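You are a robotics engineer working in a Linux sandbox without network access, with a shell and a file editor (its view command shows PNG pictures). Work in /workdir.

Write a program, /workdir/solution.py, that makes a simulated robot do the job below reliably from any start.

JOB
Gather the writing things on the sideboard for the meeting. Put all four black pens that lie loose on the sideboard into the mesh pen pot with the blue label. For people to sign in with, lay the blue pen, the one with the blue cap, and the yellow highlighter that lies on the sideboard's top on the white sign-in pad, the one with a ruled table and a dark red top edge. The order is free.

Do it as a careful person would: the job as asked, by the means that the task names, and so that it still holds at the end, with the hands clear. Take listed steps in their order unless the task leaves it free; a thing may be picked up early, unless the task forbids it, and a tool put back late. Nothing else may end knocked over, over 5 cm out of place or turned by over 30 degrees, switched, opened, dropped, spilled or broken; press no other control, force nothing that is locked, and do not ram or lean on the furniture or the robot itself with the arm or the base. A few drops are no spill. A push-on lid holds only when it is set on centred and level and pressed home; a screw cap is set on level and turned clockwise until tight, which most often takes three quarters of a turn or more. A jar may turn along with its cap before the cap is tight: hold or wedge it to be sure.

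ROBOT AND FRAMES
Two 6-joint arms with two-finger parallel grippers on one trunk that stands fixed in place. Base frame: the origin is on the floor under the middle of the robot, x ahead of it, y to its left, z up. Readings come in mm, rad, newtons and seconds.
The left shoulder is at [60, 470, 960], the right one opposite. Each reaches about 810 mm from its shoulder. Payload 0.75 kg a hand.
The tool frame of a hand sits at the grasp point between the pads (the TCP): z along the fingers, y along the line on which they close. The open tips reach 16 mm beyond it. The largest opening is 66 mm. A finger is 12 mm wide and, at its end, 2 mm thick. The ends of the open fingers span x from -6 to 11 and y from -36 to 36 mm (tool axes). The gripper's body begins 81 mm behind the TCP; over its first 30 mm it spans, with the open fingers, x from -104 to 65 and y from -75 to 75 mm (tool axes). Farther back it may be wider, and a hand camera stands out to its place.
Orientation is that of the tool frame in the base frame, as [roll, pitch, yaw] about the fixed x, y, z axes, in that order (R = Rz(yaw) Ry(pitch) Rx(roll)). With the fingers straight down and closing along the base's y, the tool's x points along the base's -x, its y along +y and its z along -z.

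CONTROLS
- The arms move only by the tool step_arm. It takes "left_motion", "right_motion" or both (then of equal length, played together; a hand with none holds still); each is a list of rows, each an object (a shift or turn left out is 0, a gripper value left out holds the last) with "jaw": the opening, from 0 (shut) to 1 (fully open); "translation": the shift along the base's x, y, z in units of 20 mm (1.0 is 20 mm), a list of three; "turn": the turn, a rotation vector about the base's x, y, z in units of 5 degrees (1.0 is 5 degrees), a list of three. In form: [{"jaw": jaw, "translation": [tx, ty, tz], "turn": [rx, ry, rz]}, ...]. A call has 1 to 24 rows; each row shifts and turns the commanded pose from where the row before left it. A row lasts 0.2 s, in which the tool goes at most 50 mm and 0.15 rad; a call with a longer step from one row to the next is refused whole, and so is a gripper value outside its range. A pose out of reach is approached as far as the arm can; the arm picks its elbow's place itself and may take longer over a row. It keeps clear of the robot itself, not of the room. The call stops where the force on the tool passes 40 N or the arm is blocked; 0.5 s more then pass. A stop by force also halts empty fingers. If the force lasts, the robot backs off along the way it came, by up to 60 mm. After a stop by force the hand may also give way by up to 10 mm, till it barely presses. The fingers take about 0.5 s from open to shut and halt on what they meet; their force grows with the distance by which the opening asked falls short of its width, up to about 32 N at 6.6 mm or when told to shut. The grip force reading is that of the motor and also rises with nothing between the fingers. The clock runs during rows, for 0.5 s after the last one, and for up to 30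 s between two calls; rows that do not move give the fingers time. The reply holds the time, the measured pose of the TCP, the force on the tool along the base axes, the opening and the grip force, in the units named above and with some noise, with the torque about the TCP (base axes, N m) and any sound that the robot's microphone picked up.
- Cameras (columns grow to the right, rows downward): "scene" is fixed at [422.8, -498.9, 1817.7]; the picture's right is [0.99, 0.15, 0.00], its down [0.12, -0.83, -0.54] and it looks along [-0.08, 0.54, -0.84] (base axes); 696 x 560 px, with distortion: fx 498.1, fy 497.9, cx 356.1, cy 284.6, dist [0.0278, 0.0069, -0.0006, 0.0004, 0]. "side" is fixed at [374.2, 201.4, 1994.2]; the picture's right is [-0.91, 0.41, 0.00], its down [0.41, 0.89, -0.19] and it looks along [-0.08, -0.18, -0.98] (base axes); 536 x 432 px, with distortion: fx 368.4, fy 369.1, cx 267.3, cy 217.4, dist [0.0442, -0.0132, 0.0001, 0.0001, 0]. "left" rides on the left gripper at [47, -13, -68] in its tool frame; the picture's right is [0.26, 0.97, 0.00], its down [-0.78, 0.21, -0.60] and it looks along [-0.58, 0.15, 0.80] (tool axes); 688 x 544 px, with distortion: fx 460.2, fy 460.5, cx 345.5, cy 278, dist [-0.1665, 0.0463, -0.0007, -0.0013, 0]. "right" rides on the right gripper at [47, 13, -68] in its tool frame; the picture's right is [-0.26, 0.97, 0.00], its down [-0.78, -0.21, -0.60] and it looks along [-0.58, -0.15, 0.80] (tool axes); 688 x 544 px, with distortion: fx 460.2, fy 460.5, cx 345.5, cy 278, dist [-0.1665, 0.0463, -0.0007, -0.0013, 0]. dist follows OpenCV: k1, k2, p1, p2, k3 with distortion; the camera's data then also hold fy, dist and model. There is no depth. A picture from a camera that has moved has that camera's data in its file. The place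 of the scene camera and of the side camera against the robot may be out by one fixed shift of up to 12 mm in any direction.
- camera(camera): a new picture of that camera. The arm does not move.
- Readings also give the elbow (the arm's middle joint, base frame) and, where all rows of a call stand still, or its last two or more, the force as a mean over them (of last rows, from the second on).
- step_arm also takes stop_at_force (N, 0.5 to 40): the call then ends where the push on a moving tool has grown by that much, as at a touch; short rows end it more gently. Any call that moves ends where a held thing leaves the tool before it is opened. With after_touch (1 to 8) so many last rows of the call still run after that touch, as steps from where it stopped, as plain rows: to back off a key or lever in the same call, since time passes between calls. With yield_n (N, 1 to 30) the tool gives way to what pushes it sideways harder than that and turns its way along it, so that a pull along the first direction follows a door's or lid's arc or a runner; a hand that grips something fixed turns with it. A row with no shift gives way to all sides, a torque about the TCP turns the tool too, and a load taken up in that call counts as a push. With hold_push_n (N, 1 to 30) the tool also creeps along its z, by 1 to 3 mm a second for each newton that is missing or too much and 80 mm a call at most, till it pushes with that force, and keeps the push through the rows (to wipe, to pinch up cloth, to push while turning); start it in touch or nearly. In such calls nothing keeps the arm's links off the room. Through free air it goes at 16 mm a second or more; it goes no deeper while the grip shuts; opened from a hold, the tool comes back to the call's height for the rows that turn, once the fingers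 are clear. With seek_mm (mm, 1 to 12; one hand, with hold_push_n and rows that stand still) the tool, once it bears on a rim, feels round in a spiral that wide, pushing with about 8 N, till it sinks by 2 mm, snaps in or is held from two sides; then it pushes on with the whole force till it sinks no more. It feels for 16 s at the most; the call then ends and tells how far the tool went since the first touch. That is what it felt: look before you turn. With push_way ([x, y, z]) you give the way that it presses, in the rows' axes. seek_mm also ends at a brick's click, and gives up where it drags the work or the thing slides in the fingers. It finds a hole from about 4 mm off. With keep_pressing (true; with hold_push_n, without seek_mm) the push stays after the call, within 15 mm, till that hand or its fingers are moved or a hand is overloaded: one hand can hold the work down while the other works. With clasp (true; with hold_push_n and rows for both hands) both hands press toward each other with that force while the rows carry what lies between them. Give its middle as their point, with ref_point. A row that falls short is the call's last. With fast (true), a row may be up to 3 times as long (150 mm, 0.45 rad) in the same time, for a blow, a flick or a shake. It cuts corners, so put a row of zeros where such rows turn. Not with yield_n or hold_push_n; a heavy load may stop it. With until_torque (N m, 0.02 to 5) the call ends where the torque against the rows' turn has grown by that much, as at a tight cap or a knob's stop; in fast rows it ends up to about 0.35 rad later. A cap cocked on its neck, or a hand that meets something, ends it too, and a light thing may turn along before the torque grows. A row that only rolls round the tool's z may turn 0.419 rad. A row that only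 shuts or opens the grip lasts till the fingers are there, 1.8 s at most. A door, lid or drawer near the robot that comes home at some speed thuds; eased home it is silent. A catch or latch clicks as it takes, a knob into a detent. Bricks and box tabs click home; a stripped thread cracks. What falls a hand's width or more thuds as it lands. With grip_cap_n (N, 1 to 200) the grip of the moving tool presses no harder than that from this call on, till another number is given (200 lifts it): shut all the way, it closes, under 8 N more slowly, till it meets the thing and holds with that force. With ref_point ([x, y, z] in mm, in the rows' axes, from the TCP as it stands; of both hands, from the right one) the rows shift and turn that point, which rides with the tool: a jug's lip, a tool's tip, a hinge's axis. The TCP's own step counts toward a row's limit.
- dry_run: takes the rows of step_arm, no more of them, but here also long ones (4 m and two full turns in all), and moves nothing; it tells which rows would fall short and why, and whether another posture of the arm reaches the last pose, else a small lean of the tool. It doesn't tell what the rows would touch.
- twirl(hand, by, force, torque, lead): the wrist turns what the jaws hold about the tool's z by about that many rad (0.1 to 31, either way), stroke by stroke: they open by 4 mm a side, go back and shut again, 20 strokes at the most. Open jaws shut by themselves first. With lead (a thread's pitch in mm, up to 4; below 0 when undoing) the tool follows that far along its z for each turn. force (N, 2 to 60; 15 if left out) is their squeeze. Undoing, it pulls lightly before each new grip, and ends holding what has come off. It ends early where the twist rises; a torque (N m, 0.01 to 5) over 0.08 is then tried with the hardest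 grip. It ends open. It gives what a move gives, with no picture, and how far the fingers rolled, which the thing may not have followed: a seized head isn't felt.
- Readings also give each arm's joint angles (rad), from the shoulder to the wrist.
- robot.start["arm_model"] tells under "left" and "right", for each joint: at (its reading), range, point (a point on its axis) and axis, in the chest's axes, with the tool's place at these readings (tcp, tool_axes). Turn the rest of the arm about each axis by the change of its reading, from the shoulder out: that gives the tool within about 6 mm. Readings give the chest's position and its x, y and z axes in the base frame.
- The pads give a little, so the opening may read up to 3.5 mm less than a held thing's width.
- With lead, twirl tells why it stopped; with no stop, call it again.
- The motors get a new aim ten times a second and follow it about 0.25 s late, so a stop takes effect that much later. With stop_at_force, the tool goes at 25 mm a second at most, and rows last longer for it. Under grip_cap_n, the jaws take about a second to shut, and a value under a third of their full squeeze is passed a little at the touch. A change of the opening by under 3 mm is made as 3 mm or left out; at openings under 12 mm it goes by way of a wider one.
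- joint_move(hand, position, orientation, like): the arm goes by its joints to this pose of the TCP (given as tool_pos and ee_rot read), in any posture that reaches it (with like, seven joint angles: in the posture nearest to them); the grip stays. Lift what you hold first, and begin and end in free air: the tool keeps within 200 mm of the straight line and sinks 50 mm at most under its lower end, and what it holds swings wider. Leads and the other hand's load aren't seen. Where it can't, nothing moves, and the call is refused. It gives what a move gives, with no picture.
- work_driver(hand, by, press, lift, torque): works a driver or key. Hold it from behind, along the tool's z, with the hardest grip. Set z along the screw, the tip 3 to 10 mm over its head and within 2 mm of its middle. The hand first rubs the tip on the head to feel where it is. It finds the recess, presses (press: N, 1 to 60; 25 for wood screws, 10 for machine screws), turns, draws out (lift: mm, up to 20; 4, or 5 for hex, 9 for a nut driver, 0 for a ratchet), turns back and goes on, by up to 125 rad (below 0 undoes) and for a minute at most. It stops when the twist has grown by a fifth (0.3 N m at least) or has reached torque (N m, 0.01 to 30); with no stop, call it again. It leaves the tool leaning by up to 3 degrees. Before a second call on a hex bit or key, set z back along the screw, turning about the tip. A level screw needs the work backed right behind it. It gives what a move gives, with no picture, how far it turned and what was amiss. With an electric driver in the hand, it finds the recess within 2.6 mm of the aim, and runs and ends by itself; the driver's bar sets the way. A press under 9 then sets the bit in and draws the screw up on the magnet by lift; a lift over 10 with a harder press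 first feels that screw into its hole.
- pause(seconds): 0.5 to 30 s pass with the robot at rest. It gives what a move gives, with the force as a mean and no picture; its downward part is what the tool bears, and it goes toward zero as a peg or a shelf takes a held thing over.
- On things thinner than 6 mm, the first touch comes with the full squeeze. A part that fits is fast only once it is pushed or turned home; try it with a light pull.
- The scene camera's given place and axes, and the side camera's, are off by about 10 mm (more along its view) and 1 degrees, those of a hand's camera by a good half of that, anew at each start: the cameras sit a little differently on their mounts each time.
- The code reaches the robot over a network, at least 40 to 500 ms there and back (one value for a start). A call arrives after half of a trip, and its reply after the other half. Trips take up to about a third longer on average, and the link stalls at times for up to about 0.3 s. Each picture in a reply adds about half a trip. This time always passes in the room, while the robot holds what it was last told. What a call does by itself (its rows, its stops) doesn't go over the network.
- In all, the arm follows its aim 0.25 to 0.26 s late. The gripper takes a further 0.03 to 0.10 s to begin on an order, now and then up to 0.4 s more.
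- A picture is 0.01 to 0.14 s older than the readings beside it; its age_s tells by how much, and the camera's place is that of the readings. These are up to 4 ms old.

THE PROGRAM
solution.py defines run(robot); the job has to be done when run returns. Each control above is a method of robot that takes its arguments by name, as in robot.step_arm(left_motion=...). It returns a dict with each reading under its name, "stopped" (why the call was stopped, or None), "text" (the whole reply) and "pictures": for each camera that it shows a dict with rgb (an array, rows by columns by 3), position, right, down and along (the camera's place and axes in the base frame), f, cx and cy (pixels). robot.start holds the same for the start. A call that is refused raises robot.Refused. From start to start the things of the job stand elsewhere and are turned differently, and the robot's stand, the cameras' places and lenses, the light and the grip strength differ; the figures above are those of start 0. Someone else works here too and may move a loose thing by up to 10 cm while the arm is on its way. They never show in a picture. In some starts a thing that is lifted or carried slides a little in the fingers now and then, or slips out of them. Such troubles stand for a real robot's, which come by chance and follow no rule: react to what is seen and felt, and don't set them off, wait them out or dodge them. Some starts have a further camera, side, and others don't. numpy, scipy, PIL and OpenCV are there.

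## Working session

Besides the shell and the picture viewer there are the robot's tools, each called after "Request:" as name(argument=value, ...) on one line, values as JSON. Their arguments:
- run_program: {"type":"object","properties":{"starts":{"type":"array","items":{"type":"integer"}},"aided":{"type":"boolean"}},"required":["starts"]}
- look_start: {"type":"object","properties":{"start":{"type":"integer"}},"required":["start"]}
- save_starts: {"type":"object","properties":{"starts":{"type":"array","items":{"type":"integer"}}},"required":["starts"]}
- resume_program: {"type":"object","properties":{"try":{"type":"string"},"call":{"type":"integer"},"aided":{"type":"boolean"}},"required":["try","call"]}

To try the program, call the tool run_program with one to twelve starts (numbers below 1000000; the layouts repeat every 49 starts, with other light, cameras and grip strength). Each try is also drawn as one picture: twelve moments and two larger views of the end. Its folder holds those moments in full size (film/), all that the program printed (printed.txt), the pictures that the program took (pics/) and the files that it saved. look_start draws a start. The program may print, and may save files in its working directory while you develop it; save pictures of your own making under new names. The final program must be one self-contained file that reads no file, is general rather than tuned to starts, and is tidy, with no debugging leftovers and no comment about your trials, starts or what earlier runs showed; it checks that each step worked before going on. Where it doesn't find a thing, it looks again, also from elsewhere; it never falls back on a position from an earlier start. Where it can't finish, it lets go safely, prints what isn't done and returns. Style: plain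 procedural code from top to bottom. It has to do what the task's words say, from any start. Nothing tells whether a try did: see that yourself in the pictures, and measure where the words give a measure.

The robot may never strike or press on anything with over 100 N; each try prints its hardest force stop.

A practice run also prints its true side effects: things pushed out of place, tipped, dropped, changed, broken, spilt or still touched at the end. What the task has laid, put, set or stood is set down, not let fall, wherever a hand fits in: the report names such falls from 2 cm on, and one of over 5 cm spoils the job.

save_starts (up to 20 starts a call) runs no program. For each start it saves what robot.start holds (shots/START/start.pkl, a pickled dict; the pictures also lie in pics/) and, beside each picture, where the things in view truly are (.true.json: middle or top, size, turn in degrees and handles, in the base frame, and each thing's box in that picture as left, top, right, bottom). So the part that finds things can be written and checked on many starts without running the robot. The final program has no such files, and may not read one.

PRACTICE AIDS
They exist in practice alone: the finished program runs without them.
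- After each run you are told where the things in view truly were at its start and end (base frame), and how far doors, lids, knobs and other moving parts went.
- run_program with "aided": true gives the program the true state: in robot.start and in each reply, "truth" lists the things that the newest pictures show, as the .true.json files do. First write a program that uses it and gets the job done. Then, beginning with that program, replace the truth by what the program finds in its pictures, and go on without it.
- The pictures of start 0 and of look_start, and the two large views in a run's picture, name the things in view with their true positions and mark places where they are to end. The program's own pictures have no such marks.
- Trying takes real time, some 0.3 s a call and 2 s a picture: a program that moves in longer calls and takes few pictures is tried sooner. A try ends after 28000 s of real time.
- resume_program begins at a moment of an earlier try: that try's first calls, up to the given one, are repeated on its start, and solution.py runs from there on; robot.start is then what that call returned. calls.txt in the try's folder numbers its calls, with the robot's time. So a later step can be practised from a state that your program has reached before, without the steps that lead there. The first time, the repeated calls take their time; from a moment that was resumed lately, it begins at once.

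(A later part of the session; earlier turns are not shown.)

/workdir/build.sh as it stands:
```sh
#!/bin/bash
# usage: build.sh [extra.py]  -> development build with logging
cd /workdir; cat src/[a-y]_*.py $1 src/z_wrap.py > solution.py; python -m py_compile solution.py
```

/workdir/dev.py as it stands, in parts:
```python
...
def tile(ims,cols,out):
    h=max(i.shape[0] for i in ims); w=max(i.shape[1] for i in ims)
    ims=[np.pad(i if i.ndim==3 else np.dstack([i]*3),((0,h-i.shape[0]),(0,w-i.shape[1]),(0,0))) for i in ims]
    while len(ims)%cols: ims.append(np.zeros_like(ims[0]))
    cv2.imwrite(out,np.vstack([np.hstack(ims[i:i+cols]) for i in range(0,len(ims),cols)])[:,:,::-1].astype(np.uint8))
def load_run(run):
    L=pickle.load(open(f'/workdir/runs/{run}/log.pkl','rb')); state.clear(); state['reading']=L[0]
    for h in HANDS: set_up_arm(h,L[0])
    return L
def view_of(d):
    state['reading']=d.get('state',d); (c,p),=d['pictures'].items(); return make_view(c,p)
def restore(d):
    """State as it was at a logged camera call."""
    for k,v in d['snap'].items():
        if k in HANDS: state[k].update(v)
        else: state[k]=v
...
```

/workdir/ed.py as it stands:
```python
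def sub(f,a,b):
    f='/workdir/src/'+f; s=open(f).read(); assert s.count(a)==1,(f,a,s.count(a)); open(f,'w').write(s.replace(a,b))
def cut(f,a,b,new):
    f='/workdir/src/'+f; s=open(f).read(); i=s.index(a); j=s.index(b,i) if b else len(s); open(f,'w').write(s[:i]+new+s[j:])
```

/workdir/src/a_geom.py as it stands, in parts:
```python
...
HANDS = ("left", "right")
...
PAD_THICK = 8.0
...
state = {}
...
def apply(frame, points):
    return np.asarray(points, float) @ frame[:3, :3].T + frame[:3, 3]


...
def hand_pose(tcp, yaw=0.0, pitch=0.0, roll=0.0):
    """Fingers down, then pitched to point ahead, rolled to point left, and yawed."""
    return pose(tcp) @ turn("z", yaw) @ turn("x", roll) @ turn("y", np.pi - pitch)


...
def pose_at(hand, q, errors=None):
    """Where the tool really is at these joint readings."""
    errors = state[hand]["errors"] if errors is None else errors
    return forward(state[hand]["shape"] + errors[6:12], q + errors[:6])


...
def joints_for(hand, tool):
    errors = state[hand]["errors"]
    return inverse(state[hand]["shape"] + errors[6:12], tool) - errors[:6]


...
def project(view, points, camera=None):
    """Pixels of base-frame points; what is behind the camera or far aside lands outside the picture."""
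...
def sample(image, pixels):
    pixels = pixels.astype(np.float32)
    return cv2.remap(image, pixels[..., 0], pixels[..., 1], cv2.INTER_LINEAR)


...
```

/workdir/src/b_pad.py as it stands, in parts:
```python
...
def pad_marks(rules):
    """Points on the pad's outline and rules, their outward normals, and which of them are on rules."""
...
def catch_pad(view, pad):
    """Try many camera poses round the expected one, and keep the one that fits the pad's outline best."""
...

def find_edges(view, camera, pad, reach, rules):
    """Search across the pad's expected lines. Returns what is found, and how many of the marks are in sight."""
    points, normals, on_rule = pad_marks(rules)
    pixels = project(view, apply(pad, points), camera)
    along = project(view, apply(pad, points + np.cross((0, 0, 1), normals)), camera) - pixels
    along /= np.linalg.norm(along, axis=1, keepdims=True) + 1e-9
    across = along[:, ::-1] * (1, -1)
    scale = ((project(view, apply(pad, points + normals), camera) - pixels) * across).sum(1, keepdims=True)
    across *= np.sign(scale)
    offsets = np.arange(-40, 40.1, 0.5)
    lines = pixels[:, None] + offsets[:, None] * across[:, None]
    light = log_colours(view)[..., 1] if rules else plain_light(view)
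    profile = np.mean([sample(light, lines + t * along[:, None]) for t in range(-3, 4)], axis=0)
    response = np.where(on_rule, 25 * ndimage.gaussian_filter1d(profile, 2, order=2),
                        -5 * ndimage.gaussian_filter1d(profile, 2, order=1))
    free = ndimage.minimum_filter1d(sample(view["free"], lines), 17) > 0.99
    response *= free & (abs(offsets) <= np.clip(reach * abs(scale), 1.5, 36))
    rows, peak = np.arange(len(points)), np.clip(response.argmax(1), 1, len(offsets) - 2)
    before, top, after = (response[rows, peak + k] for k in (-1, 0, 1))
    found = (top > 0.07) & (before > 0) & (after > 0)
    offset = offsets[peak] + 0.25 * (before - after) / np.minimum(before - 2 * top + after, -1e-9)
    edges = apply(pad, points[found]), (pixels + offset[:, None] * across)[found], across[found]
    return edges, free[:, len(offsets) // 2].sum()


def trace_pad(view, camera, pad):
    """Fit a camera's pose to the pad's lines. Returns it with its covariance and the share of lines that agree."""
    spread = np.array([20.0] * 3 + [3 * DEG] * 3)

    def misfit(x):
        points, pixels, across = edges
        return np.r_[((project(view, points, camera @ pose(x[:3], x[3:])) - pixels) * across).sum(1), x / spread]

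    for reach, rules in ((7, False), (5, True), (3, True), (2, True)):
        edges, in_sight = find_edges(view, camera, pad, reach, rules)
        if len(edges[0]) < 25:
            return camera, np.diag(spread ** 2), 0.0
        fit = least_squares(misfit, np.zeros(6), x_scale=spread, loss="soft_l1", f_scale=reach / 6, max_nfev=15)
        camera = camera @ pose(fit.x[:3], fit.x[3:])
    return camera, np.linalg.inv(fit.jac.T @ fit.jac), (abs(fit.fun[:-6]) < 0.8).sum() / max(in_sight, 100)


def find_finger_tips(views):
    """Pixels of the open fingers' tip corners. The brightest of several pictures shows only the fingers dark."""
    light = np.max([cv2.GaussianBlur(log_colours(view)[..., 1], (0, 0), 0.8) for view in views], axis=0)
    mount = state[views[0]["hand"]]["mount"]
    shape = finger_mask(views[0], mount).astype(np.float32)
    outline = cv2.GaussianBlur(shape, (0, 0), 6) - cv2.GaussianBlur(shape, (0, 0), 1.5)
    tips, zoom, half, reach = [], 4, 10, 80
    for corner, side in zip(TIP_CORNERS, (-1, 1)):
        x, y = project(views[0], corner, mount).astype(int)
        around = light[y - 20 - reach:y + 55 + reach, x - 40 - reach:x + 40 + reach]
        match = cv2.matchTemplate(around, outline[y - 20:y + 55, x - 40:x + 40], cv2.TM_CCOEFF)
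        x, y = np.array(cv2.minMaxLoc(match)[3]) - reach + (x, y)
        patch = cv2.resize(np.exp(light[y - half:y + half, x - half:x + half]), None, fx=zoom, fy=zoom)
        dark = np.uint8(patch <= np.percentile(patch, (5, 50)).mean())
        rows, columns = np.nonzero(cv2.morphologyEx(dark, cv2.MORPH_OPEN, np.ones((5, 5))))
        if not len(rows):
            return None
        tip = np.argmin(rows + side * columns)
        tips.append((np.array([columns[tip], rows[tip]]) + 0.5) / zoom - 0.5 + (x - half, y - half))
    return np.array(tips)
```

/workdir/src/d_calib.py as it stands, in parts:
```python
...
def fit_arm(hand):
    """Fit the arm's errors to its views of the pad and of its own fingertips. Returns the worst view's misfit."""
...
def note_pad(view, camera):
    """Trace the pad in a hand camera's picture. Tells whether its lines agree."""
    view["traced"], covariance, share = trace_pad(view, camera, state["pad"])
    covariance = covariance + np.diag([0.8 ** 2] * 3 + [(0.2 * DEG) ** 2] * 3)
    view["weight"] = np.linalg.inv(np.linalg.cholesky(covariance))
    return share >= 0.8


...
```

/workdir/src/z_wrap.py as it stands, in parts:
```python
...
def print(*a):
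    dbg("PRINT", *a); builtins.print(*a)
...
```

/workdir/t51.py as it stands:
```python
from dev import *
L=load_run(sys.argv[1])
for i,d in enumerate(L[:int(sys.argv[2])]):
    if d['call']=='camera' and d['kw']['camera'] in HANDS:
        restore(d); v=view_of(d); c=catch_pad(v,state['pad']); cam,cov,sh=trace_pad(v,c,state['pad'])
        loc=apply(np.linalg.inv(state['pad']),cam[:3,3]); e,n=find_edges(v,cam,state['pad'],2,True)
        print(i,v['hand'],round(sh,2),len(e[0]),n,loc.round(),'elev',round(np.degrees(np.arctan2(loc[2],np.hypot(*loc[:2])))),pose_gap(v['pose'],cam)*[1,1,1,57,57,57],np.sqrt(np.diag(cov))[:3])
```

```bash
cd /workdir && python t51.py 012_start59 75 > /tmp/before.txt; python - <<'E'
from ed import *
sub('src/b_pad.py','''    free = ndimage.minimum_filter1d(sample(view["free"], lines), 17) > 0.99
''','''    free = ndimage.minimum_filter1d(sample(view["free"], lines), 17) > 0.99
    free &= ~on_rule | (abs(scale) > 0.62)  # rules are too thin to show from afar or at a slant
''')
E
python t51.py 012_start59 75 > /tmp/after.txt; cut -c1-150 /tmp/before.txt; echo; cut -c1-150 /tmp/after.txt
```

```text
5 left 0.86 481 496 [-221.  197.  207.] elev 35 [ 24.08  -9.95 -10.48   0.38   4.21  -2.37] [0.52 0.76 0.69]
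7 left 0.57 322 528 [-349.  128.  202.] elev 29 [ 7.09  5.69  0.01  0.53 -0.76 -0.53] [0.68 0.67 0.55]
9 left 0.59 354 568 [-355.   39.  205.] elev 30 [ 5.82  7.01 -3.06  1.16 -0.33 -0.65] [0.69 0.47 0.37]
11 left 0.91 523 558 [-280.  160.  167.] elev 27 [ 3.12  0.65 -4.63  0.71 -0.54 -0.13] [0.47 0.39 0.34]
13 left 0.75 418 548 [-233.  331.  177.] elev 24 [-1.93  4.4   3.4   0.3   0.2   0.21] [0.93 0.81 0.91]
15 left 0.73 426 565 [-94. 395. 178.] elev 24 [-1.25  8.1   4.7   0.48 -0.32  0.31] [0.7  0.69 0.54]
17 left 0.85 469 546 [-116.  373.  205.] elev 28 [-4.96  2.74  1.98  0.67 -0.07  0.47] [0.75 0.72 0.54]
22 left 0.92 484 514 [-205.  231.  187.] elev 31 [-12.62  -3.39 -10.79   1.44   3.7   -2.03] [0.53 0.55 0.49]
24 left 0.81 508 553 [-214.  240.  166.] elev 27 [ 4.09 -2.96  1.54  0.58  0.08 -0.22] [0.52 0.64 0.7 ]
26 left 0.78 442 556 [-97. 375. 176.] elev 25 [-0.54  3.73  0.49  0.16  0.3   0.24] [0.66 0.59 0.46]
28 left 0.89 510 569 [-119.  352.  205.] elev 29 [-1.97  1.66  0.01  0.14  0.12  0.08] [0.62 0.62 0.43]
30 left 0.87 548 604 [-250.  148.  209.] elev 36 [ 2.35 -2.43 -0.53  0.39 -0.14  0.05] [0.46 0.43 0.34]
32 left 0.56 375 618 [-358.  116.  204.] elev 28 [ 2.17  4.39  5.26  0.56 -0.31 -0.25] [0.64 0.67 0.54]
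34 left 0.56 352 588 [-333.  205.  173.] elev 24 [ 6.34 -0.33  8.03  0.04 -0.66 -0.52] [0.84 1.02 0.99]
36 left 0.73 447 598 [-240.  315.  178.] elev 24 [-0.64  1.58 -0.97  0.19  0.12  0.08] [0.8  0.74 0.7 ]
41 left 0.86 494 501 [-219.  197.  208.] elev 35 [ 24.04  -9.81 -10.68   0.36   4.23  -2.38] [0.52 0.77 0.67]
43 left 0.92 462 495 [-199.  246.  189.] elev 31 [-1.07  4.96 -0.02  0.    0.04  0.2 ] [0.59 0.6  0.58]
45 left 0.87 486 548 [-99. 302. 189.] elev 31 [ 1.82  2.92  1.72  0.41 -0.05 -0.03] [0.5  0.48 0.35]
47 left 0.86 513 592 [-116.  373.  202.] elev 27 [-0.84  5.3  -0.54  0.75  0.21 -0.08] [0.67 0.66 0.45]
49 left 0.75 449 586 [-95. 397. 177.] elev 23 [ 0.68  1.9  -0.31  0.22  0.    0.02] [0.71 0.63 0.5 ]
51 left 0.73 437 585 [-235.  333.  176.] elev 23 [-1.31 -0.24  0.26  0.15  0.19  0.08] [0.88 0.77 0.81]
53 left 0.89 543 591 [-278.  162.  166.] elev 27 [ 1.03 -2.23 -0.74 -0.12  0.06  0.08] [0.43 0.39 0.35]
55 left 0.55 341 572 [-349.  128.  201.] elev 28 [ 2.64  3.83  5.39  0.54 -0.23 -0.26] [0.66 0.72 0.58]
57 left 0.57 363 602 [-356.   40.  206.] elev 30 [-2.59  3.26  4.21  0.44  0.36  0.07] [0.64 0.46 0.38]
60 right 0.96 538 540 [-215.  -64.  265.] elev 50 [14.11 19.58 -1.31  3.66 -0.53 -2.24] [0.51 0.56 0.21]
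62 right 0.94 561 570 [-205. -174.  307.] elev 49 [-0.02 -4.67  2.91 -0.13 -0.01 -0.69] [0.73 0.83 0.43]
64 right 0.92 566 576 [-240.   31.  249.] elev 46 [ 4.29 -4.6  -2.45  0.11 -0.22 -0.14] [0.49 0.45 0.23]
66 right 0.84 500 565 [-292.  126.  164.] elev 27 [ 0.03 -0.58 -0.56  0.01  0.05 -0.03] [0.42 0.38 0.28]
68 right 0.52 326 600 [-361.   -3.  203.] elev 29 [-1.48  5.4   5.82  0.69  0.2  -0.01] [0.69 0.4  0.35]
70 right 0.91 504 552 [-303.  -54.  167.] elev 28 [-0.63 -0.72 -0.26  0.03  0.13 -0.07] [0.39 0.25 0.26]
72 right 0.91 470 512 [-216.  -48.  163.] elev 36 [-0.08  0.55 -0.41 -0.05  0.04 -0.06] [0.29 0.18 0.14]
74 right 0.89 502 561 [-183. -232.  281.] elev 43 [-0.31 -0.11  0.81 -0.09 -0.02 -0.08] [0.71 0.66 0.35]

5 left 0.86 481 496 [-221.  197.  207.] elev 35 [ 24.08  -9.95 -10.48   0.38   4.21  -2.37] [0.52 0.76 0.69]
7 left 0.57 322 528 [-349.  128.  202.] elev 29 [ 7.09  5.69  0.01  0.53 -0.76 -0.53] [0.68 0.67 0.55]
9 left 0.59 354 568 [-355.   39.  205.] elev 30 [ 5.82  7.01 -3.06  1.16 -0.33 -0.65] [0.69 0.47 0.37]
11 left 0.91 523 558 [-280.  160.  167.] elev 27 [ 3.12  0.65 -4.63  0.71 -0.54 -0.13] [0.47 0.39 0.34]
13 left 0.75 418 548 [-233.  331.  177.] elev 24 [-1.93  4.4   3.4   0.3   0.2   0.21] [0.93 0.81 0.91]
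15 left 0.73 426 565 [-94. 395. 178.] elev 24 [-1.25  8.1   4.7   0.48 -0.32  0.31] [0.7  0.69 0.54]
17 left 0.85 469 546 [-116.  373.  205.] elev 28 [-4.96  2.74  1.98  0.67 -0.07  0.47] [0.75 0.72 0.54]
22 left 0.92 484 514 [-205.  231.  187.] elev 31 [-12.62  -3.39 -10.79   1.44   3.7   -2.03] [0.53 0.55 0.49]
24 left 0.81 508 553 [-214.  240.  166.] elev 27 [ 4.09 -2.96  1.54  0.58  0.08 -0.22] [0.52 0.64 0.7 ]
26 left 0.78 442 556 [-97. 375. 176.] elev 25 [-0.54  3.73  0.49  0.16  0.3   0.24] [0.66 0.59 0.46]
28 left 0.89 510 569 [-119.  352.  205.] elev 29 [-1.97  1.66  0.01  0.14  0.12  0.08] [0.62 0.62 0.43]
30 left 0.87 548 604 [-250.  148.  209.] elev 36 [ 2.35 -2.43 -0.53  0.39 -0.14  0.05] [0.46 0.43 0.34]
32 left 0.56 375 618 [-358.  116.  204.] elev 28 [ 2.17  4.39  5.26  0.56 -0.31 -0.25] [0.64 0.67 0.54]
34 left 0.56 352 588 [-333.  205.  173.] elev 24 [ 6.34 -0.33  8.03  0.04 -0.66 -0.52] [0.84 1.02 0.99]
36 left 0.73 447 598 [-240.  315.  178.] elev 24 [-0.64  1.58 -0.97  0.19  0.12  0.08] [0.8  0.74 0.7 ]
41 left 0.86 494 501 [-219.  197.  208.] elev 35 [ 24.04  -9.81 -10.68   0.36   4.23  -2.38] [0.52 0.77 0.67]
43 left 0.92 462 495 [-199.  246.  189.] elev 31 [-1.07  4.96 -0.02  0.    0.04  0.2 ] [0.59 0.6  0.58]
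45 left 0.87 486 548 [-99. 302. 189.] elev 31 [ 1.82  2.92  1.72  0.41 -0.05 -0.03] [0.5  0.48 0.35]
47 left 0.86 513 592 [-116.  373.  202.] elev 27 [-0.84  5.3  -0.54  0.75  0.21 -0.08] [0.67 0.66 0.45]
49 left 0.75 449 586 [-95. 397. 177.] elev 23 [ 0.68  1.9  -0.31  0.22  0.    0.02] [0.71 0.63 0.5 ]
51 left 0.73 437 585 [-235.  333.  176.] elev 23 [-1.31 -0.24  0.26  0.15  0.19  0.08] [0.88 0.77 0.81]
53 left 0.89 543 591 [-278.  162.  166.] elev 27 [ 1.03 -2.23 -0.74 -0.12  0.06  0.08] [0.43 0.39 0.35]
55 left 0.55 341 572 [-349.  128.  201.] elev 28 [ 2.64  3.83  5.39  0.54 -0.23 -0.26] [0.66 0.72 0.58]
57 left 0.57 363 602 [-356.   40.  206.] elev 30 [-2.59  3.26  4.21  0.44  0.36  0.07] [0.64 0.46 0.38]
60 right 0.96 538 540 [-215.  -64.  265.] elev 50 [14.11 19.58 -1.31  3.66 -0.53 -2.24] [0.51 0.56 0.21]
62 right 0.94 561 570 [-205. -174.  307.] elev 49 [-0.02 -4.67  2.91 -0.13 -0.01 -0.69] [0.73 0.83 0.43]
64 right 0.92 566 576 [-240.   31.  249.] elev 46 [ 4.29 -4.6  -2.45  0.11 -0.22 -0.14] [0.49 0.45 0.23]
66 right 0.84 500 565 [-292.  126.  164.] elev 27 [ 0.03 -0.58 -0.56  0.01  0.05 -0.03] [0.42 0.38 0.28]
68 right 0.52 326 600 [-361.   -3.  203.] elev 29 [-1.48  5.4   5.82  0.69  0.2  -0.01] [0.69 0.4  0.35]
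70 right 0.91 504 552 [-303.  -54.  167.] elev 28 [-0.63 -0.72 -0.26  0.03  0.13 -0.07] [0.39 0.25 0.26]
72 right 0.91 470 512 [-216.  -48.  163.] elev 36 [-0.08  0.55 -0.41 -0.05  0.04 -0.06] [0.29 0.18 0.14]
74 right 0.89 502 561 [-183. -232.  281.] elev 43 [-0.31 -0.11  0.81 -0.09 -0.02 -0.08] [0.71 0.66 0.35]Traceback (most recent call last):
  File "<stdin>", line 2, in <module>
  File "/workdir/ed.py", line 2, in sub
    f='/workdir/src/'+f; s=open(f).read(); assert s.count(a)==1,(f,a,s.count(a)); open(f,'w').write(s.replace(a,b))
                           ~~~~^^^
FileNotFoundError: [Errno 2] No such file or directory: '/workdir/src/src/b_pad.py'
```

```bash
cd /workdir && python - <<'E'
from ed import *
sub('b_pad.py','''    free = ndimage.minimum_filter1d(sample(view["free"], lines), 17) > 0.99
''','''    free = ndimage.minimum_filter1d(sample(view["free"], lines), 17) > 0.99
    free &= ~on_rule | (abs(scale) > 0.62)  # rules are too thin to show from afar or at a slant
''')
E
python t51.py 012_start59 75 | cut -c1-150
```

```text
5 left 0.88 450 454 [-221.  197.  207.] elev 35 [ 24.15  -9.91 -10.41   0.39   4.2   -2.38] [0.54 0.81 0.71]
7 left 0.73 295 390 [-349.  128.  202.] elev 29 [ 7.02  5.6  -0.1   0.5  -0.74 -0.52] [0.67 0.7  0.54]
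9 left 0.7 320 453 [-355.   39.  205.] elev 30 [ 6.05  6.71 -3.06  1.09 -0.39 -0.65] [0.7  0.47 0.37]
11 left 0.97 457 457 [-279.  160.  167.] elev 27 [ 3.15  0.78 -4.56  0.74 -0.55 -0.13] [0.48 0.4  0.35]
13 left 0.98 315 317 [-233.  331.  177.] elev 24 [-1.6   4.25  3.88  0.29  0.14  0.19] [0.98 0.9  1.09]
15 left 0.92 392 409 [-94. 394. 178.] elev 24 [-1.29  8.3   4.82  0.49 -0.32  0.32] [0.73 0.66 0.55]
17 left 0.98 436 442 [-116.  373.  205.] elev 28 [-4.93  2.87  1.94  0.68 -0.07  0.46] [0.77 0.75 0.54]
22 left 0.97 435 439 [-205.  231.  188.] elev 31 [-12.56  -3.25 -10.76   1.47   3.69  -2.03] [0.57 0.58 0.5 ]
24 left 0.83 428 438 [-214.  240.  166.] elev 27 [ 4.02 -2.95  1.78  0.59  0.1  -0.22] [0.56 0.68 0.73]
26 left 0.94 424 444 [-97. 375. 176.] elev 25 [-0.54  3.73  0.49  0.16  0.3   0.24] [0.67 0.59 0.47]
28 left 0.98 447 451 [-119.  352.  205.] elev 29 [-2.1   1.89 -0.11  0.18  0.15  0.06] [0.65 0.66 0.43]
30 left 0.88 511 552 [-249.  148.  210.] elev 36 [ 2.37 -2.29 -0.5   0.42 -0.14  0.05] [0.47 0.44 0.35]
32 left 0.74 343 452 [-358.  116.  204.] elev 28 [ 1.96  4.25  5.17  0.51 -0.28 -0.21] [0.63 0.7  0.55]
34 left 0.73 264 355 [-334.  205.  175.] elev 24 [ 5.56  1.44  6.29  0.2  -0.5  -0.25] [0.82 1.21 1.22]
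36 left 0.88 343 382 [-240.  315.  178.] elev 24 [-0.35  1.72 -0.8   0.22  0.08  0.05] [0.86 0.79 0.78]
41 left 0.87 463 463 [-219.  197.  208.] elev 35 [ 24.04  -9.76 -10.63   0.37   4.23  -2.39] [0.54 0.82 0.68]
43 left 0.97 407 413 [-199.  246.  189.] elev 31 [-0.98  5.11 -0.    0.03  0.03  0.2 ] [0.63 0.62 0.6 ]
45 left 0.96 458 470 [-99. 301. 189.] elev 31 [ 1.82  3.01  1.69  0.42 -0.05 -0.03] [0.51 0.49 0.36]
47 left 0.98 463 470 [-116.  373.  202.] elev 27 [-0.9   5.5  -0.62  0.79  0.22 -0.1 ] [0.69 0.7  0.45]
49 left 0.93 404 424 [-95. 397. 177.] elev 23 [ 0.59  2.11 -0.19  0.24  0.01  0.04] [0.73 0.6  0.52]
51 left 0.98 331 337 [-235.  333.  176.] elev 23 [-1.05 -0.27  0.58  0.16  0.15  0.08] [0.91 0.85 0.95]
53 left 0.96 471 474 [-278.  162.  166.] elev 27 [ 0.97 -2.08 -0.7  -0.09  0.07  0.09] [0.46 0.4  0.36]
55 left 0.71 315 417 [-350.  128.  201.] elev 28 [ 2.32  3.82  5.18  0.5  -0.18 -0.18] [0.63 0.75 0.58]
57 left 0.7 332 465 [-356.   40.  206.] elev 30 [-2.38  3.05  4.24  0.4   0.32  0.06] [0.66 0.47 0.38]
60 right 0.96 538 540 [-215.  -64.  265.] elev 50 [14.11 19.58 -1.31  3.66 -0.53 -2.24] [0.51 0.56 0.21]
62 right 0.94 561 570 [-205. -174.  307.] elev 49 [-0.02 -4.67  2.91 -0.13 -0.01 -0.69] [0.73 0.83 0.43]
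64 right 0.92 563 573 [-240.   31.  249.] elev 46 [ 4.29 -4.58 -2.45  0.11 -0.22 -0.13] [0.49 0.45 0.23]
66 right 0.92 433 440 [-292.  126.  164.] elev 27 [ 0.08 -0.49 -0.54  0.03  0.03 -0.04] [0.44 0.4  0.29]
68 right 0.68 311 446 [-361.   -3.  203.] elev 29 [-1.43  5.3   5.8   0.67  0.19 -0.01] [0.7  0.41 0.35]
70 right 0.99 433 435 [-303.  -55.  167.] elev 29 [-0.66 -0.61 -0.24  0.06  0.13 -0.07] [0.41 0.27 0.26]
72 right 0.93 457 488 [-216.  -48.  163.] elev 36 [-0.09  0.58 -0.4  -0.04  0.04 -0.06] [0.3  0.19 0.14]
74 right 0.89 497 556 [-183. -232.  281.] elev 43 [-0.33 -0.07  0.81 -0.08 -0.02 -0.08] [0.71 0.67 0.35]
```

```bash
cd /workdir && cat > t53.py <<'E'
from dev import *
L=load_run(sys.argv[1]); ims=[]
for i in map(int,sys.argv[2:]):
    d=L[i]; restore(d); v=view_of(d); c=catch_pad(v,state['pad']); cam,cov,sh=trace_pad(v,c,state['pad'])
    e,n=find_edges(v,cam,state['pad'],2,True)
    im=cv2.resize(v['rgb'],None,fx=2,fy=2,interpolation=cv2.INTER_CUBIC)
    P=project(v,apply(state['pad'],pad_marks(True)[0]),cam)
    for p in P: cv2.circle(im,tuple(np.round(p*2+.5).astype(int)),1,(0,0,255),-1)
    res=((project(v,e[0],cam)-e[1])*e[2]).sum(1)
    for p,r in zip(e[1],res): cv2.circle(im,tuple(np.round(p*2+.5).astype(int)),1,(0,200,0) if abs(r)<.8 else (255,0,0),-1)
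    x0,y0=(P.min(0)*2-30).clip(0).astype(int); x1,y1=(P.max(0)*2+30).astype(int)
    ims.append(im[y0:y1,x0:x1])
tile(ims,1,'v/a.png')
E
python t53.py 012_start59 57 68
```

```text
(no output)
```

View /workdir/v/a.png

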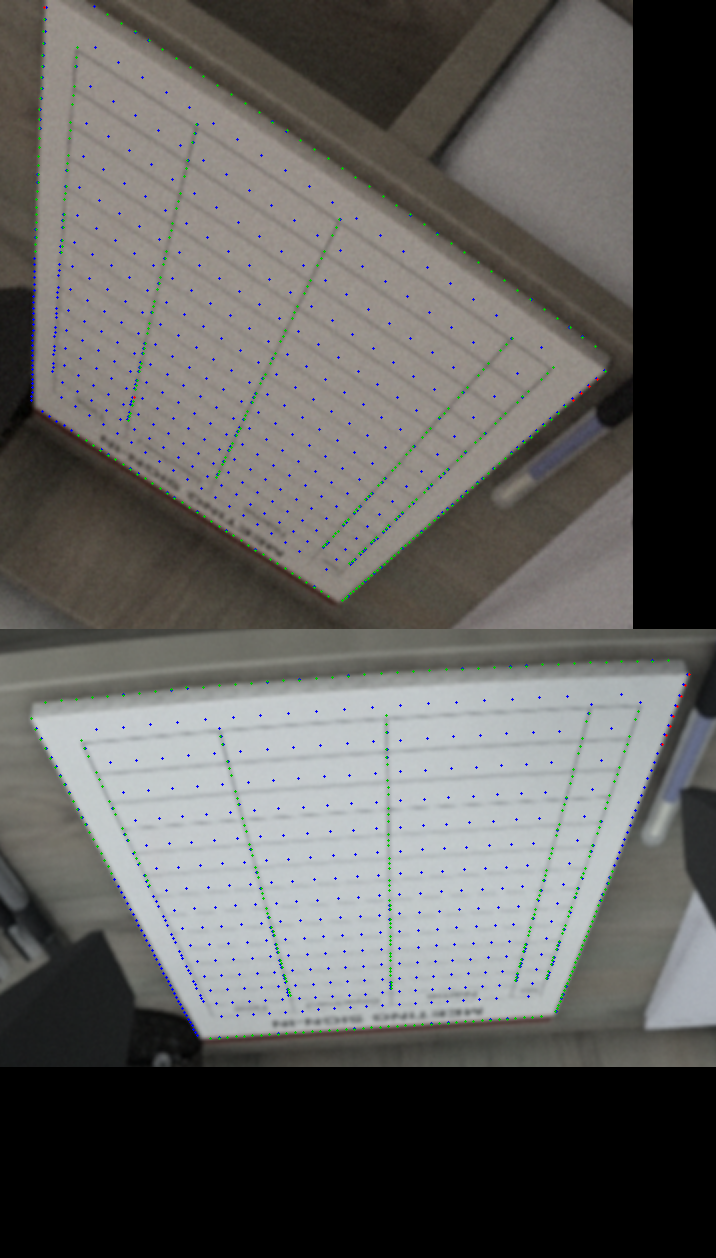

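```bash
cd /workdir && cp src/b_pad.py /tmp/b_pad_old.py && python - <<'E'
from ed import *
sub('b_pad.py','''def find_edges(view, camera, pad, reach, rules):
    """Search across the pad's expected lines. Returns what is found, and how many of the marks are in sight."""
    points, normals, on_rule = pad_marks(rules)
''','''def find_edges(view, camera, pad, reach, rules, drop=0.0):
    """Search across the pad's expected lines. Returns what is found, and how many of the marks are in sight.

    Where a side of the pad faces the camera, its outline is taken to lie lower by drop, or left out for the rules.
    """
    points, normals, on_rule = pad_marks(rules)
    facing = ~on_rule & (((apply(np.linalg.inv(pad), camera[:3, 3]) - points) * normals).sum(1, keepdims=True) > 0)
''')
sub('b_pad.py','''    free &= ~on_rule | (abs(scale) > 0.62)  # rules are too thin to show from afar or at a slant
''','''    free &= np.where(on_rule, abs(scale) > 0.62, ~(facing & rules))  # rules don't show from afar or at a slant
''')
sub('b_pad.py','''    edges = apply(pad, points[found]), (pixels''','''    edges = apply(pad, points - facing * (0, 0, drop))[found], (pixels''')
sub('b_pad.py','''def trace_pad(view, camera, pad):
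''','''def fit_lines(view, camera, pad, drop):
''')
sub('b_pad.py','''find_edges(view, camera, pad, reach, rules)
        if len''','''find_edges(view, camera, pad, reach, rules, drop)
        if len''')
sub('b_pad.py','''def find_finger_tips(views):''','''def trace_pad(view, camera, pad):
    """The better of two fits: the pad's sides may show as dark as the wood or as bright as the paper."""
    return max((fit_lines(view, camera, pad, drop) for drop in (0.0, PAD_THICK)), key=lambda fit: fit[2])


def find_finger_tips(views):''')
E
python t51.py 012_start59 75 | cut -c1-150
```

```text
5 left 0.97 371 375 [-221.  198.  211.] elev 35 [ 24.1   -7.56 -13.4    0.74   4.23  -2.34] [0.47 0.72 0.55]
7 left 0.97 279 281 [-356.  127.  201.] elev 28 [ 5.72  1.55 -6.75  0.08 -0.58 -0.33] [0.67 0.58 0.58]
9 left 1.0 411 413 [-362.   39.  203.] elev 29 [ 9.69  2.6  -8.03  0.67 -0.69 -0.68] [0.56 0.44 0.32]
11 left 0.99 361 361 [-279.  160.  167.] elev 27 [ 3.18  1.32 -4.92  0.8  -0.52 -0.12] [0.43 0.41 0.38]
13 left 0.97 269 271 [-233.  332.  177.] elev 24 [-0.81  4.11  3.09  0.28  0.07  0.15] [0.95 0.81 1.08]
15 left 0.96 348 361 [-94. 396. 177.] elev 23 [-0.81  6.96  3.87  0.37 -0.35  0.24] [0.72 0.69 0.6 ]
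17 left 0.98 391 395 [-116.  374.  205.] elev 28 [-4.08  2.59  1.65  0.65 -0.16  0.45] [0.77 0.73 0.56]
22 left 0.97 386 390 [-205.  231.  188.] elev 31 [-12.12  -3.15 -11.39   1.49   3.63  -2.05] [0.55 0.55 0.5 ]
24 left 0.96 360 368 [-214.  242.  169.] elev 28 [ 4.18 -1.22 -0.68  0.85  0.08 -0.17] [0.48 0.6  0.5 ]
26 left 0.95 373 390 [-96. 376. 176.] elev 24 [-0.17  2.89 -0.26  0.08  0.27  0.15] [0.65 0.55 0.47]
28 left 0.99 412 415 [-119.  353.  205.] elev 29 [-1.49  1.53 -0.28  0.13  0.08  0.07] [0.64 0.65 0.45]
30 left 0.98 454 456 [-250.  148.  210.] elev 36 [ 2.28 -1.83 -1.09  0.48 -0.1   0.05] [0.44 0.43 0.33]
32 left 0.97 341 346 [-366.  114.  202.] elev 28 [-0.09 -0.62 -0.86  0.02 -0.06  0.03] [0.59 0.56 0.55]
34 left 0.96 285 288 [-343.  204.  175.] elev 24 [ 0.3   0.4  -0.95  0.1  -0.04  0.06] [0.71 0.78 0.84]
36 left 0.98 301 304 [-240.  316.  178.] elev 24 [ 0.36  1.35 -1.24  0.17 -0.    0.03] [0.85 0.73 0.78]
41 left 0.98 381 381 [-220.  197.  212.] elev 36 [ 24.05  -7.33 -13.53   0.72   4.24  -2.34] [0.47 0.69 0.49]
43 left 0.96 358 363 [-199.  247.  189.] elev 31 [-0.33  5.02 -0.56  0.02 -0.06  0.19] [0.65 0.62 0.62]
45 left 0.96 412 421 [-99. 302. 189.] elev 31 [ 2.09  2.65  1.3   0.39 -0.08 -0.1 ] [0.5  0.46 0.35]
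47 left 0.98 423 430 [-116.  374.  202.] elev 27 [-0.2   5.12 -0.81  0.74  0.15 -0.09] [0.68 0.68 0.47]
49 left 0.96 359 373 [-95. 398. 176.] elev 23 [ 1.12  0.73 -1.18  0.11 -0.03 -0.06] [0.73 0.67 0.58]
51 left 0.97 283 289 [-235.  334.  176.] elev 23 [-0.22 -0.6  -0.03  0.13  0.07  0.04] [0.89 0.77 0.93]
53 left 0.98 375 378 [-278.  162.  167.] elev 27 [ 0.97 -1.58 -1.09 -0.04  0.1   0.1 ] [0.42 0.41 0.39]
55 left 0.96 304 309 [-357.  126.  200.] elev 28 [ 0.31 -0.48 -1.41  0.04  0.07  0.06] [0.61 0.61 0.64]
57 left 1.0 425 425 [-363.   40.  203.] elev 29 [ 1.32 -1.16 -0.71 -0.03  0.02 -0.01] [0.53 0.44 0.32]
60 right 0.99 520 522 [-215.  -63.  265.] elev 50 [14.29 19.73 -1.44  3.68 -0.55 -2.24] [0.5  0.55 0.21]
62 right 0.98 506 515 [-205. -175.  308.] elev 49 [-0.23 -3.72  2.01 -0.    0.01 -0.67] [0.67 0.82 0.44]
64 right 0.99 531 534 [-240.   31.  249.] elev 46 [ 4.08 -4.56 -2.72  0.12 -0.2  -0.11] [0.48 0.46 0.22]
66 right 0.97 374 380 [-292.  126.  164.] elev 27 [ 0.5  -0.26 -0.66  0.06 -0.03 -0.03] [0.42 0.4  0.32]
68 right 0.99 386 387 [-369.   -2.  200.] elev 28 [-0.58 -0.1   0.22  0.12  0.04 -0.09] [0.58 0.38 0.32]
70 right 0.99 393 395 [-303.  -55.  167.] elev 29 [-0.75 -0.54 -0.11  0.07  0.15 -0.05] [0.41 0.27 0.28]
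72 right 0.99 453 454 [-216.  -48.  163.] elev 36 [-0.01  0.5  -0.51 -0.06  0.02 -0.05] [0.29 0.18 0.13]
74 right 0.93 436 469 [-183. -232.  281.] elev 44 [-0.79  0.42  0.17 -0.01  0.04 -0.  ] [0.73 0.69 0.4 ]
```

```bash
cd /workdir && cat > t54.py <<'E'
from dev import *
import os
for run in sys.argv[1:]:
    L=load_run(run); end=L[-1]['snap']; state['pad']=None
    cams=[(i,d) for i,d in enumerate(L) if d['call']=='camera' and d['kw']['camera'] in HANDS]
    for h in HANDS:
        ds=[(i,d) for i,d in cams if d['kw']['camera']==h and d['snap'][h]['tips'] is None][:7]
        if not ds: continue
        state['pad']=ds[0][1]['snap']['pad']; arm=state[h]; arm.update(views=[],tips=None,errors=np.zeros(18)); pics=[]; sh=[]; t=time.process_time()
        for i,d in ds:
            v=view_of(d); pics.append(v); c=catch_pad(v,state['pad']); sh.append(trace_pad(v,c,state['pad'])[2])
            if note_pad(v,c): arm['views'].append(v); fit_arm(h)
        arm['tips']=find_finger_tips(pics); w=fit_arm(h)
        tool=hand_pose(apply(state['pad'],(-60,150 if h=='left' else -170,0)),0,0.3); q=joints_for(h,tool)
        print(run,h,np.array(sh),round(w,1),'old-new',(pose_at(h,q,end[h]['errors'])-tool)[:3,3].round(1),round(time.process_time()-t,1))
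E
python t54.py $(ls runs | grep "^01[012]")
```

```text
010_start1 left [0.96 0.98 0.96 0.96 0.97 0.99 0.98] 1.2 old-new [-0.1 -0.6 -0.1] 4.2
010_start1 right [0.99 0.99 0.96 0.99 0.99 0.98 1.  ] 2.6 old-new [-0.2  0.1 -0.2] 4.2
010_start16 left [1.   1.   0.99 0.97 1.   1.   0.99] 2.9 old-new [-0.1 -0.2 -0.1] 4.0
010_start16 right [1.   0.99 0.95 1.   0.99 0.99 1.  ] 2.1 old-new [-0.1  0.2 -0.2] 4.0
010_start4 left [1.   1.   1.   0.99 0.99 0.99 1.  ] 1.1 old-new [-16.5  16.7  -5.3] 3.6
010_start4 right [0.98 1.   1.   1.   1.   1.   0.99] 2.0 old-new [-0.2  0.1  0. ] 3.8
011_start0 left [0.97 0.96 1.   1.   0.99 0.99 0.99] 2.1 old-new [-0.1 -0.2 -0.1] 3.9
011_start0 right [1.] 0.1 old-new [ 4.4  1.7 -6.4] 0.6
011_start12 left [1.   0.98 1.   1.   0.99 0.98 1.  ] 1.9 old-new [-0.2 -0.3  0. ] 3.6
011_start12 right [1.   1.   1.   1.   1.   0.97 1.  ] 1.9 old-new [-0.1  0.1 -0.1] 4.1
011_start34 left [0.97 1.   0.99 0.99 1.   1.   1.  ] 1.8 old-new [-0.2 -0.3 -0.1] 4.2
011_start34 right [1.   0.99 0.97 1.   0.99 0.99 0.98] 2.5 old-new [-0.3  0.2 -0. ] 4.2
011_start37 left [1.   1.   1.   1.   1.   0.99 1.  ] 1.2 old-new [-0.3 -0.   0. ] 3.7
011_start37 right [0.97 0.99 0.99 1.   1.   0.99 1.  ] 2.3 old-new [-0.2 -0.1 -0. ] 4.3
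011_start38 left [0.99 1.   1.   1.   1.   0.99 0.99] 2.1 old-new [-0.1 -0.2 -0.2] 4.3
011_start38 right [1.   1.   0.99 0.99 0.99 0.98 0.99] 1.6 old-new [-0.2  0.1 -0.3] 4.3
011_start9 left [1.   0.99 1.   0.99 0.99 1.   1.  ] 1.6 old-new [-0.3 -0.3  0.1] 4.3
011_start9 right [1.   0.99 1.   0.99 1.   0.96 1.  ] 1.7 old-new [-0.2  0.1 -0.1] 4.5
012_start0 left [0.96 1.   0.99 1.   0.99 0.98 1.  ] 2.0 old-new [-0.4 -0.2  0.8] 4.3
012_start0 right [1.   1.   1.   1.   0.99 1.   0.99] 1.9 old-new [-0.1  0.1 -0.2] 4.3
012_start1019 left [1.   1.   0.99 0.99 1.   1.   1.  ] 2.1 old-new [-0.1 -0.2 -0.1] 4.2
012_start1019 right [1. 1. 1. 1. 1. 1. 1.] 2.6 old-new [-0.2 -0.  -0.1] 4.4
012_start103 left [0.96 0.98 0.95 0.94 0.99 0.99 0.97] 1.4 old-new [-0.4 -0.5  0.1] 4.3
012_start103 right [1.   0.99 1.   1.   1.   0.99 1.  ] 2.2 old-new [-0.1  0.  -0. ] 4.2
012_start37 left [1.   1.   0.97 1.   0.99 0.99 1.  ] 1.1 old-new [-0.3 -0.1  0. ] 4.3
012_start37 right [0.99 0.98 1.   1.   1.   0.97 1.  ] 2.0 old-new [-0.2 -0.  -0.1] 4.6
012_start59 left [0.97 0.97 1.   0.97 0.98 0.96 0.99] 2.0 old-new [-15.7  17.   -4.4] 4.2
012_start59 right [0.99 0.98 0.99 0.97 0.99 0.99 0.99] 1.4 old-new [ 0.5 -0.  -0.5] 4.5
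012_start73 left [1.   1.   0.99 0.99 0.98 0.99 1.  ] 2.5 old-new [-0.  -0.3 -0.1] 4.3
012_start73 right [1.   1.   0.97 1.   0.98 0.99 1.  ] 2.3 old-new [-0.1 -0.  -0.1] 4.1
```

```bash
cd /workdir && python - <<'E'
from ed import *
sub('d_calib.py','return share >= 0.8','return share >= 0.87')
E
./build.sh
```

```text
(no output)
```

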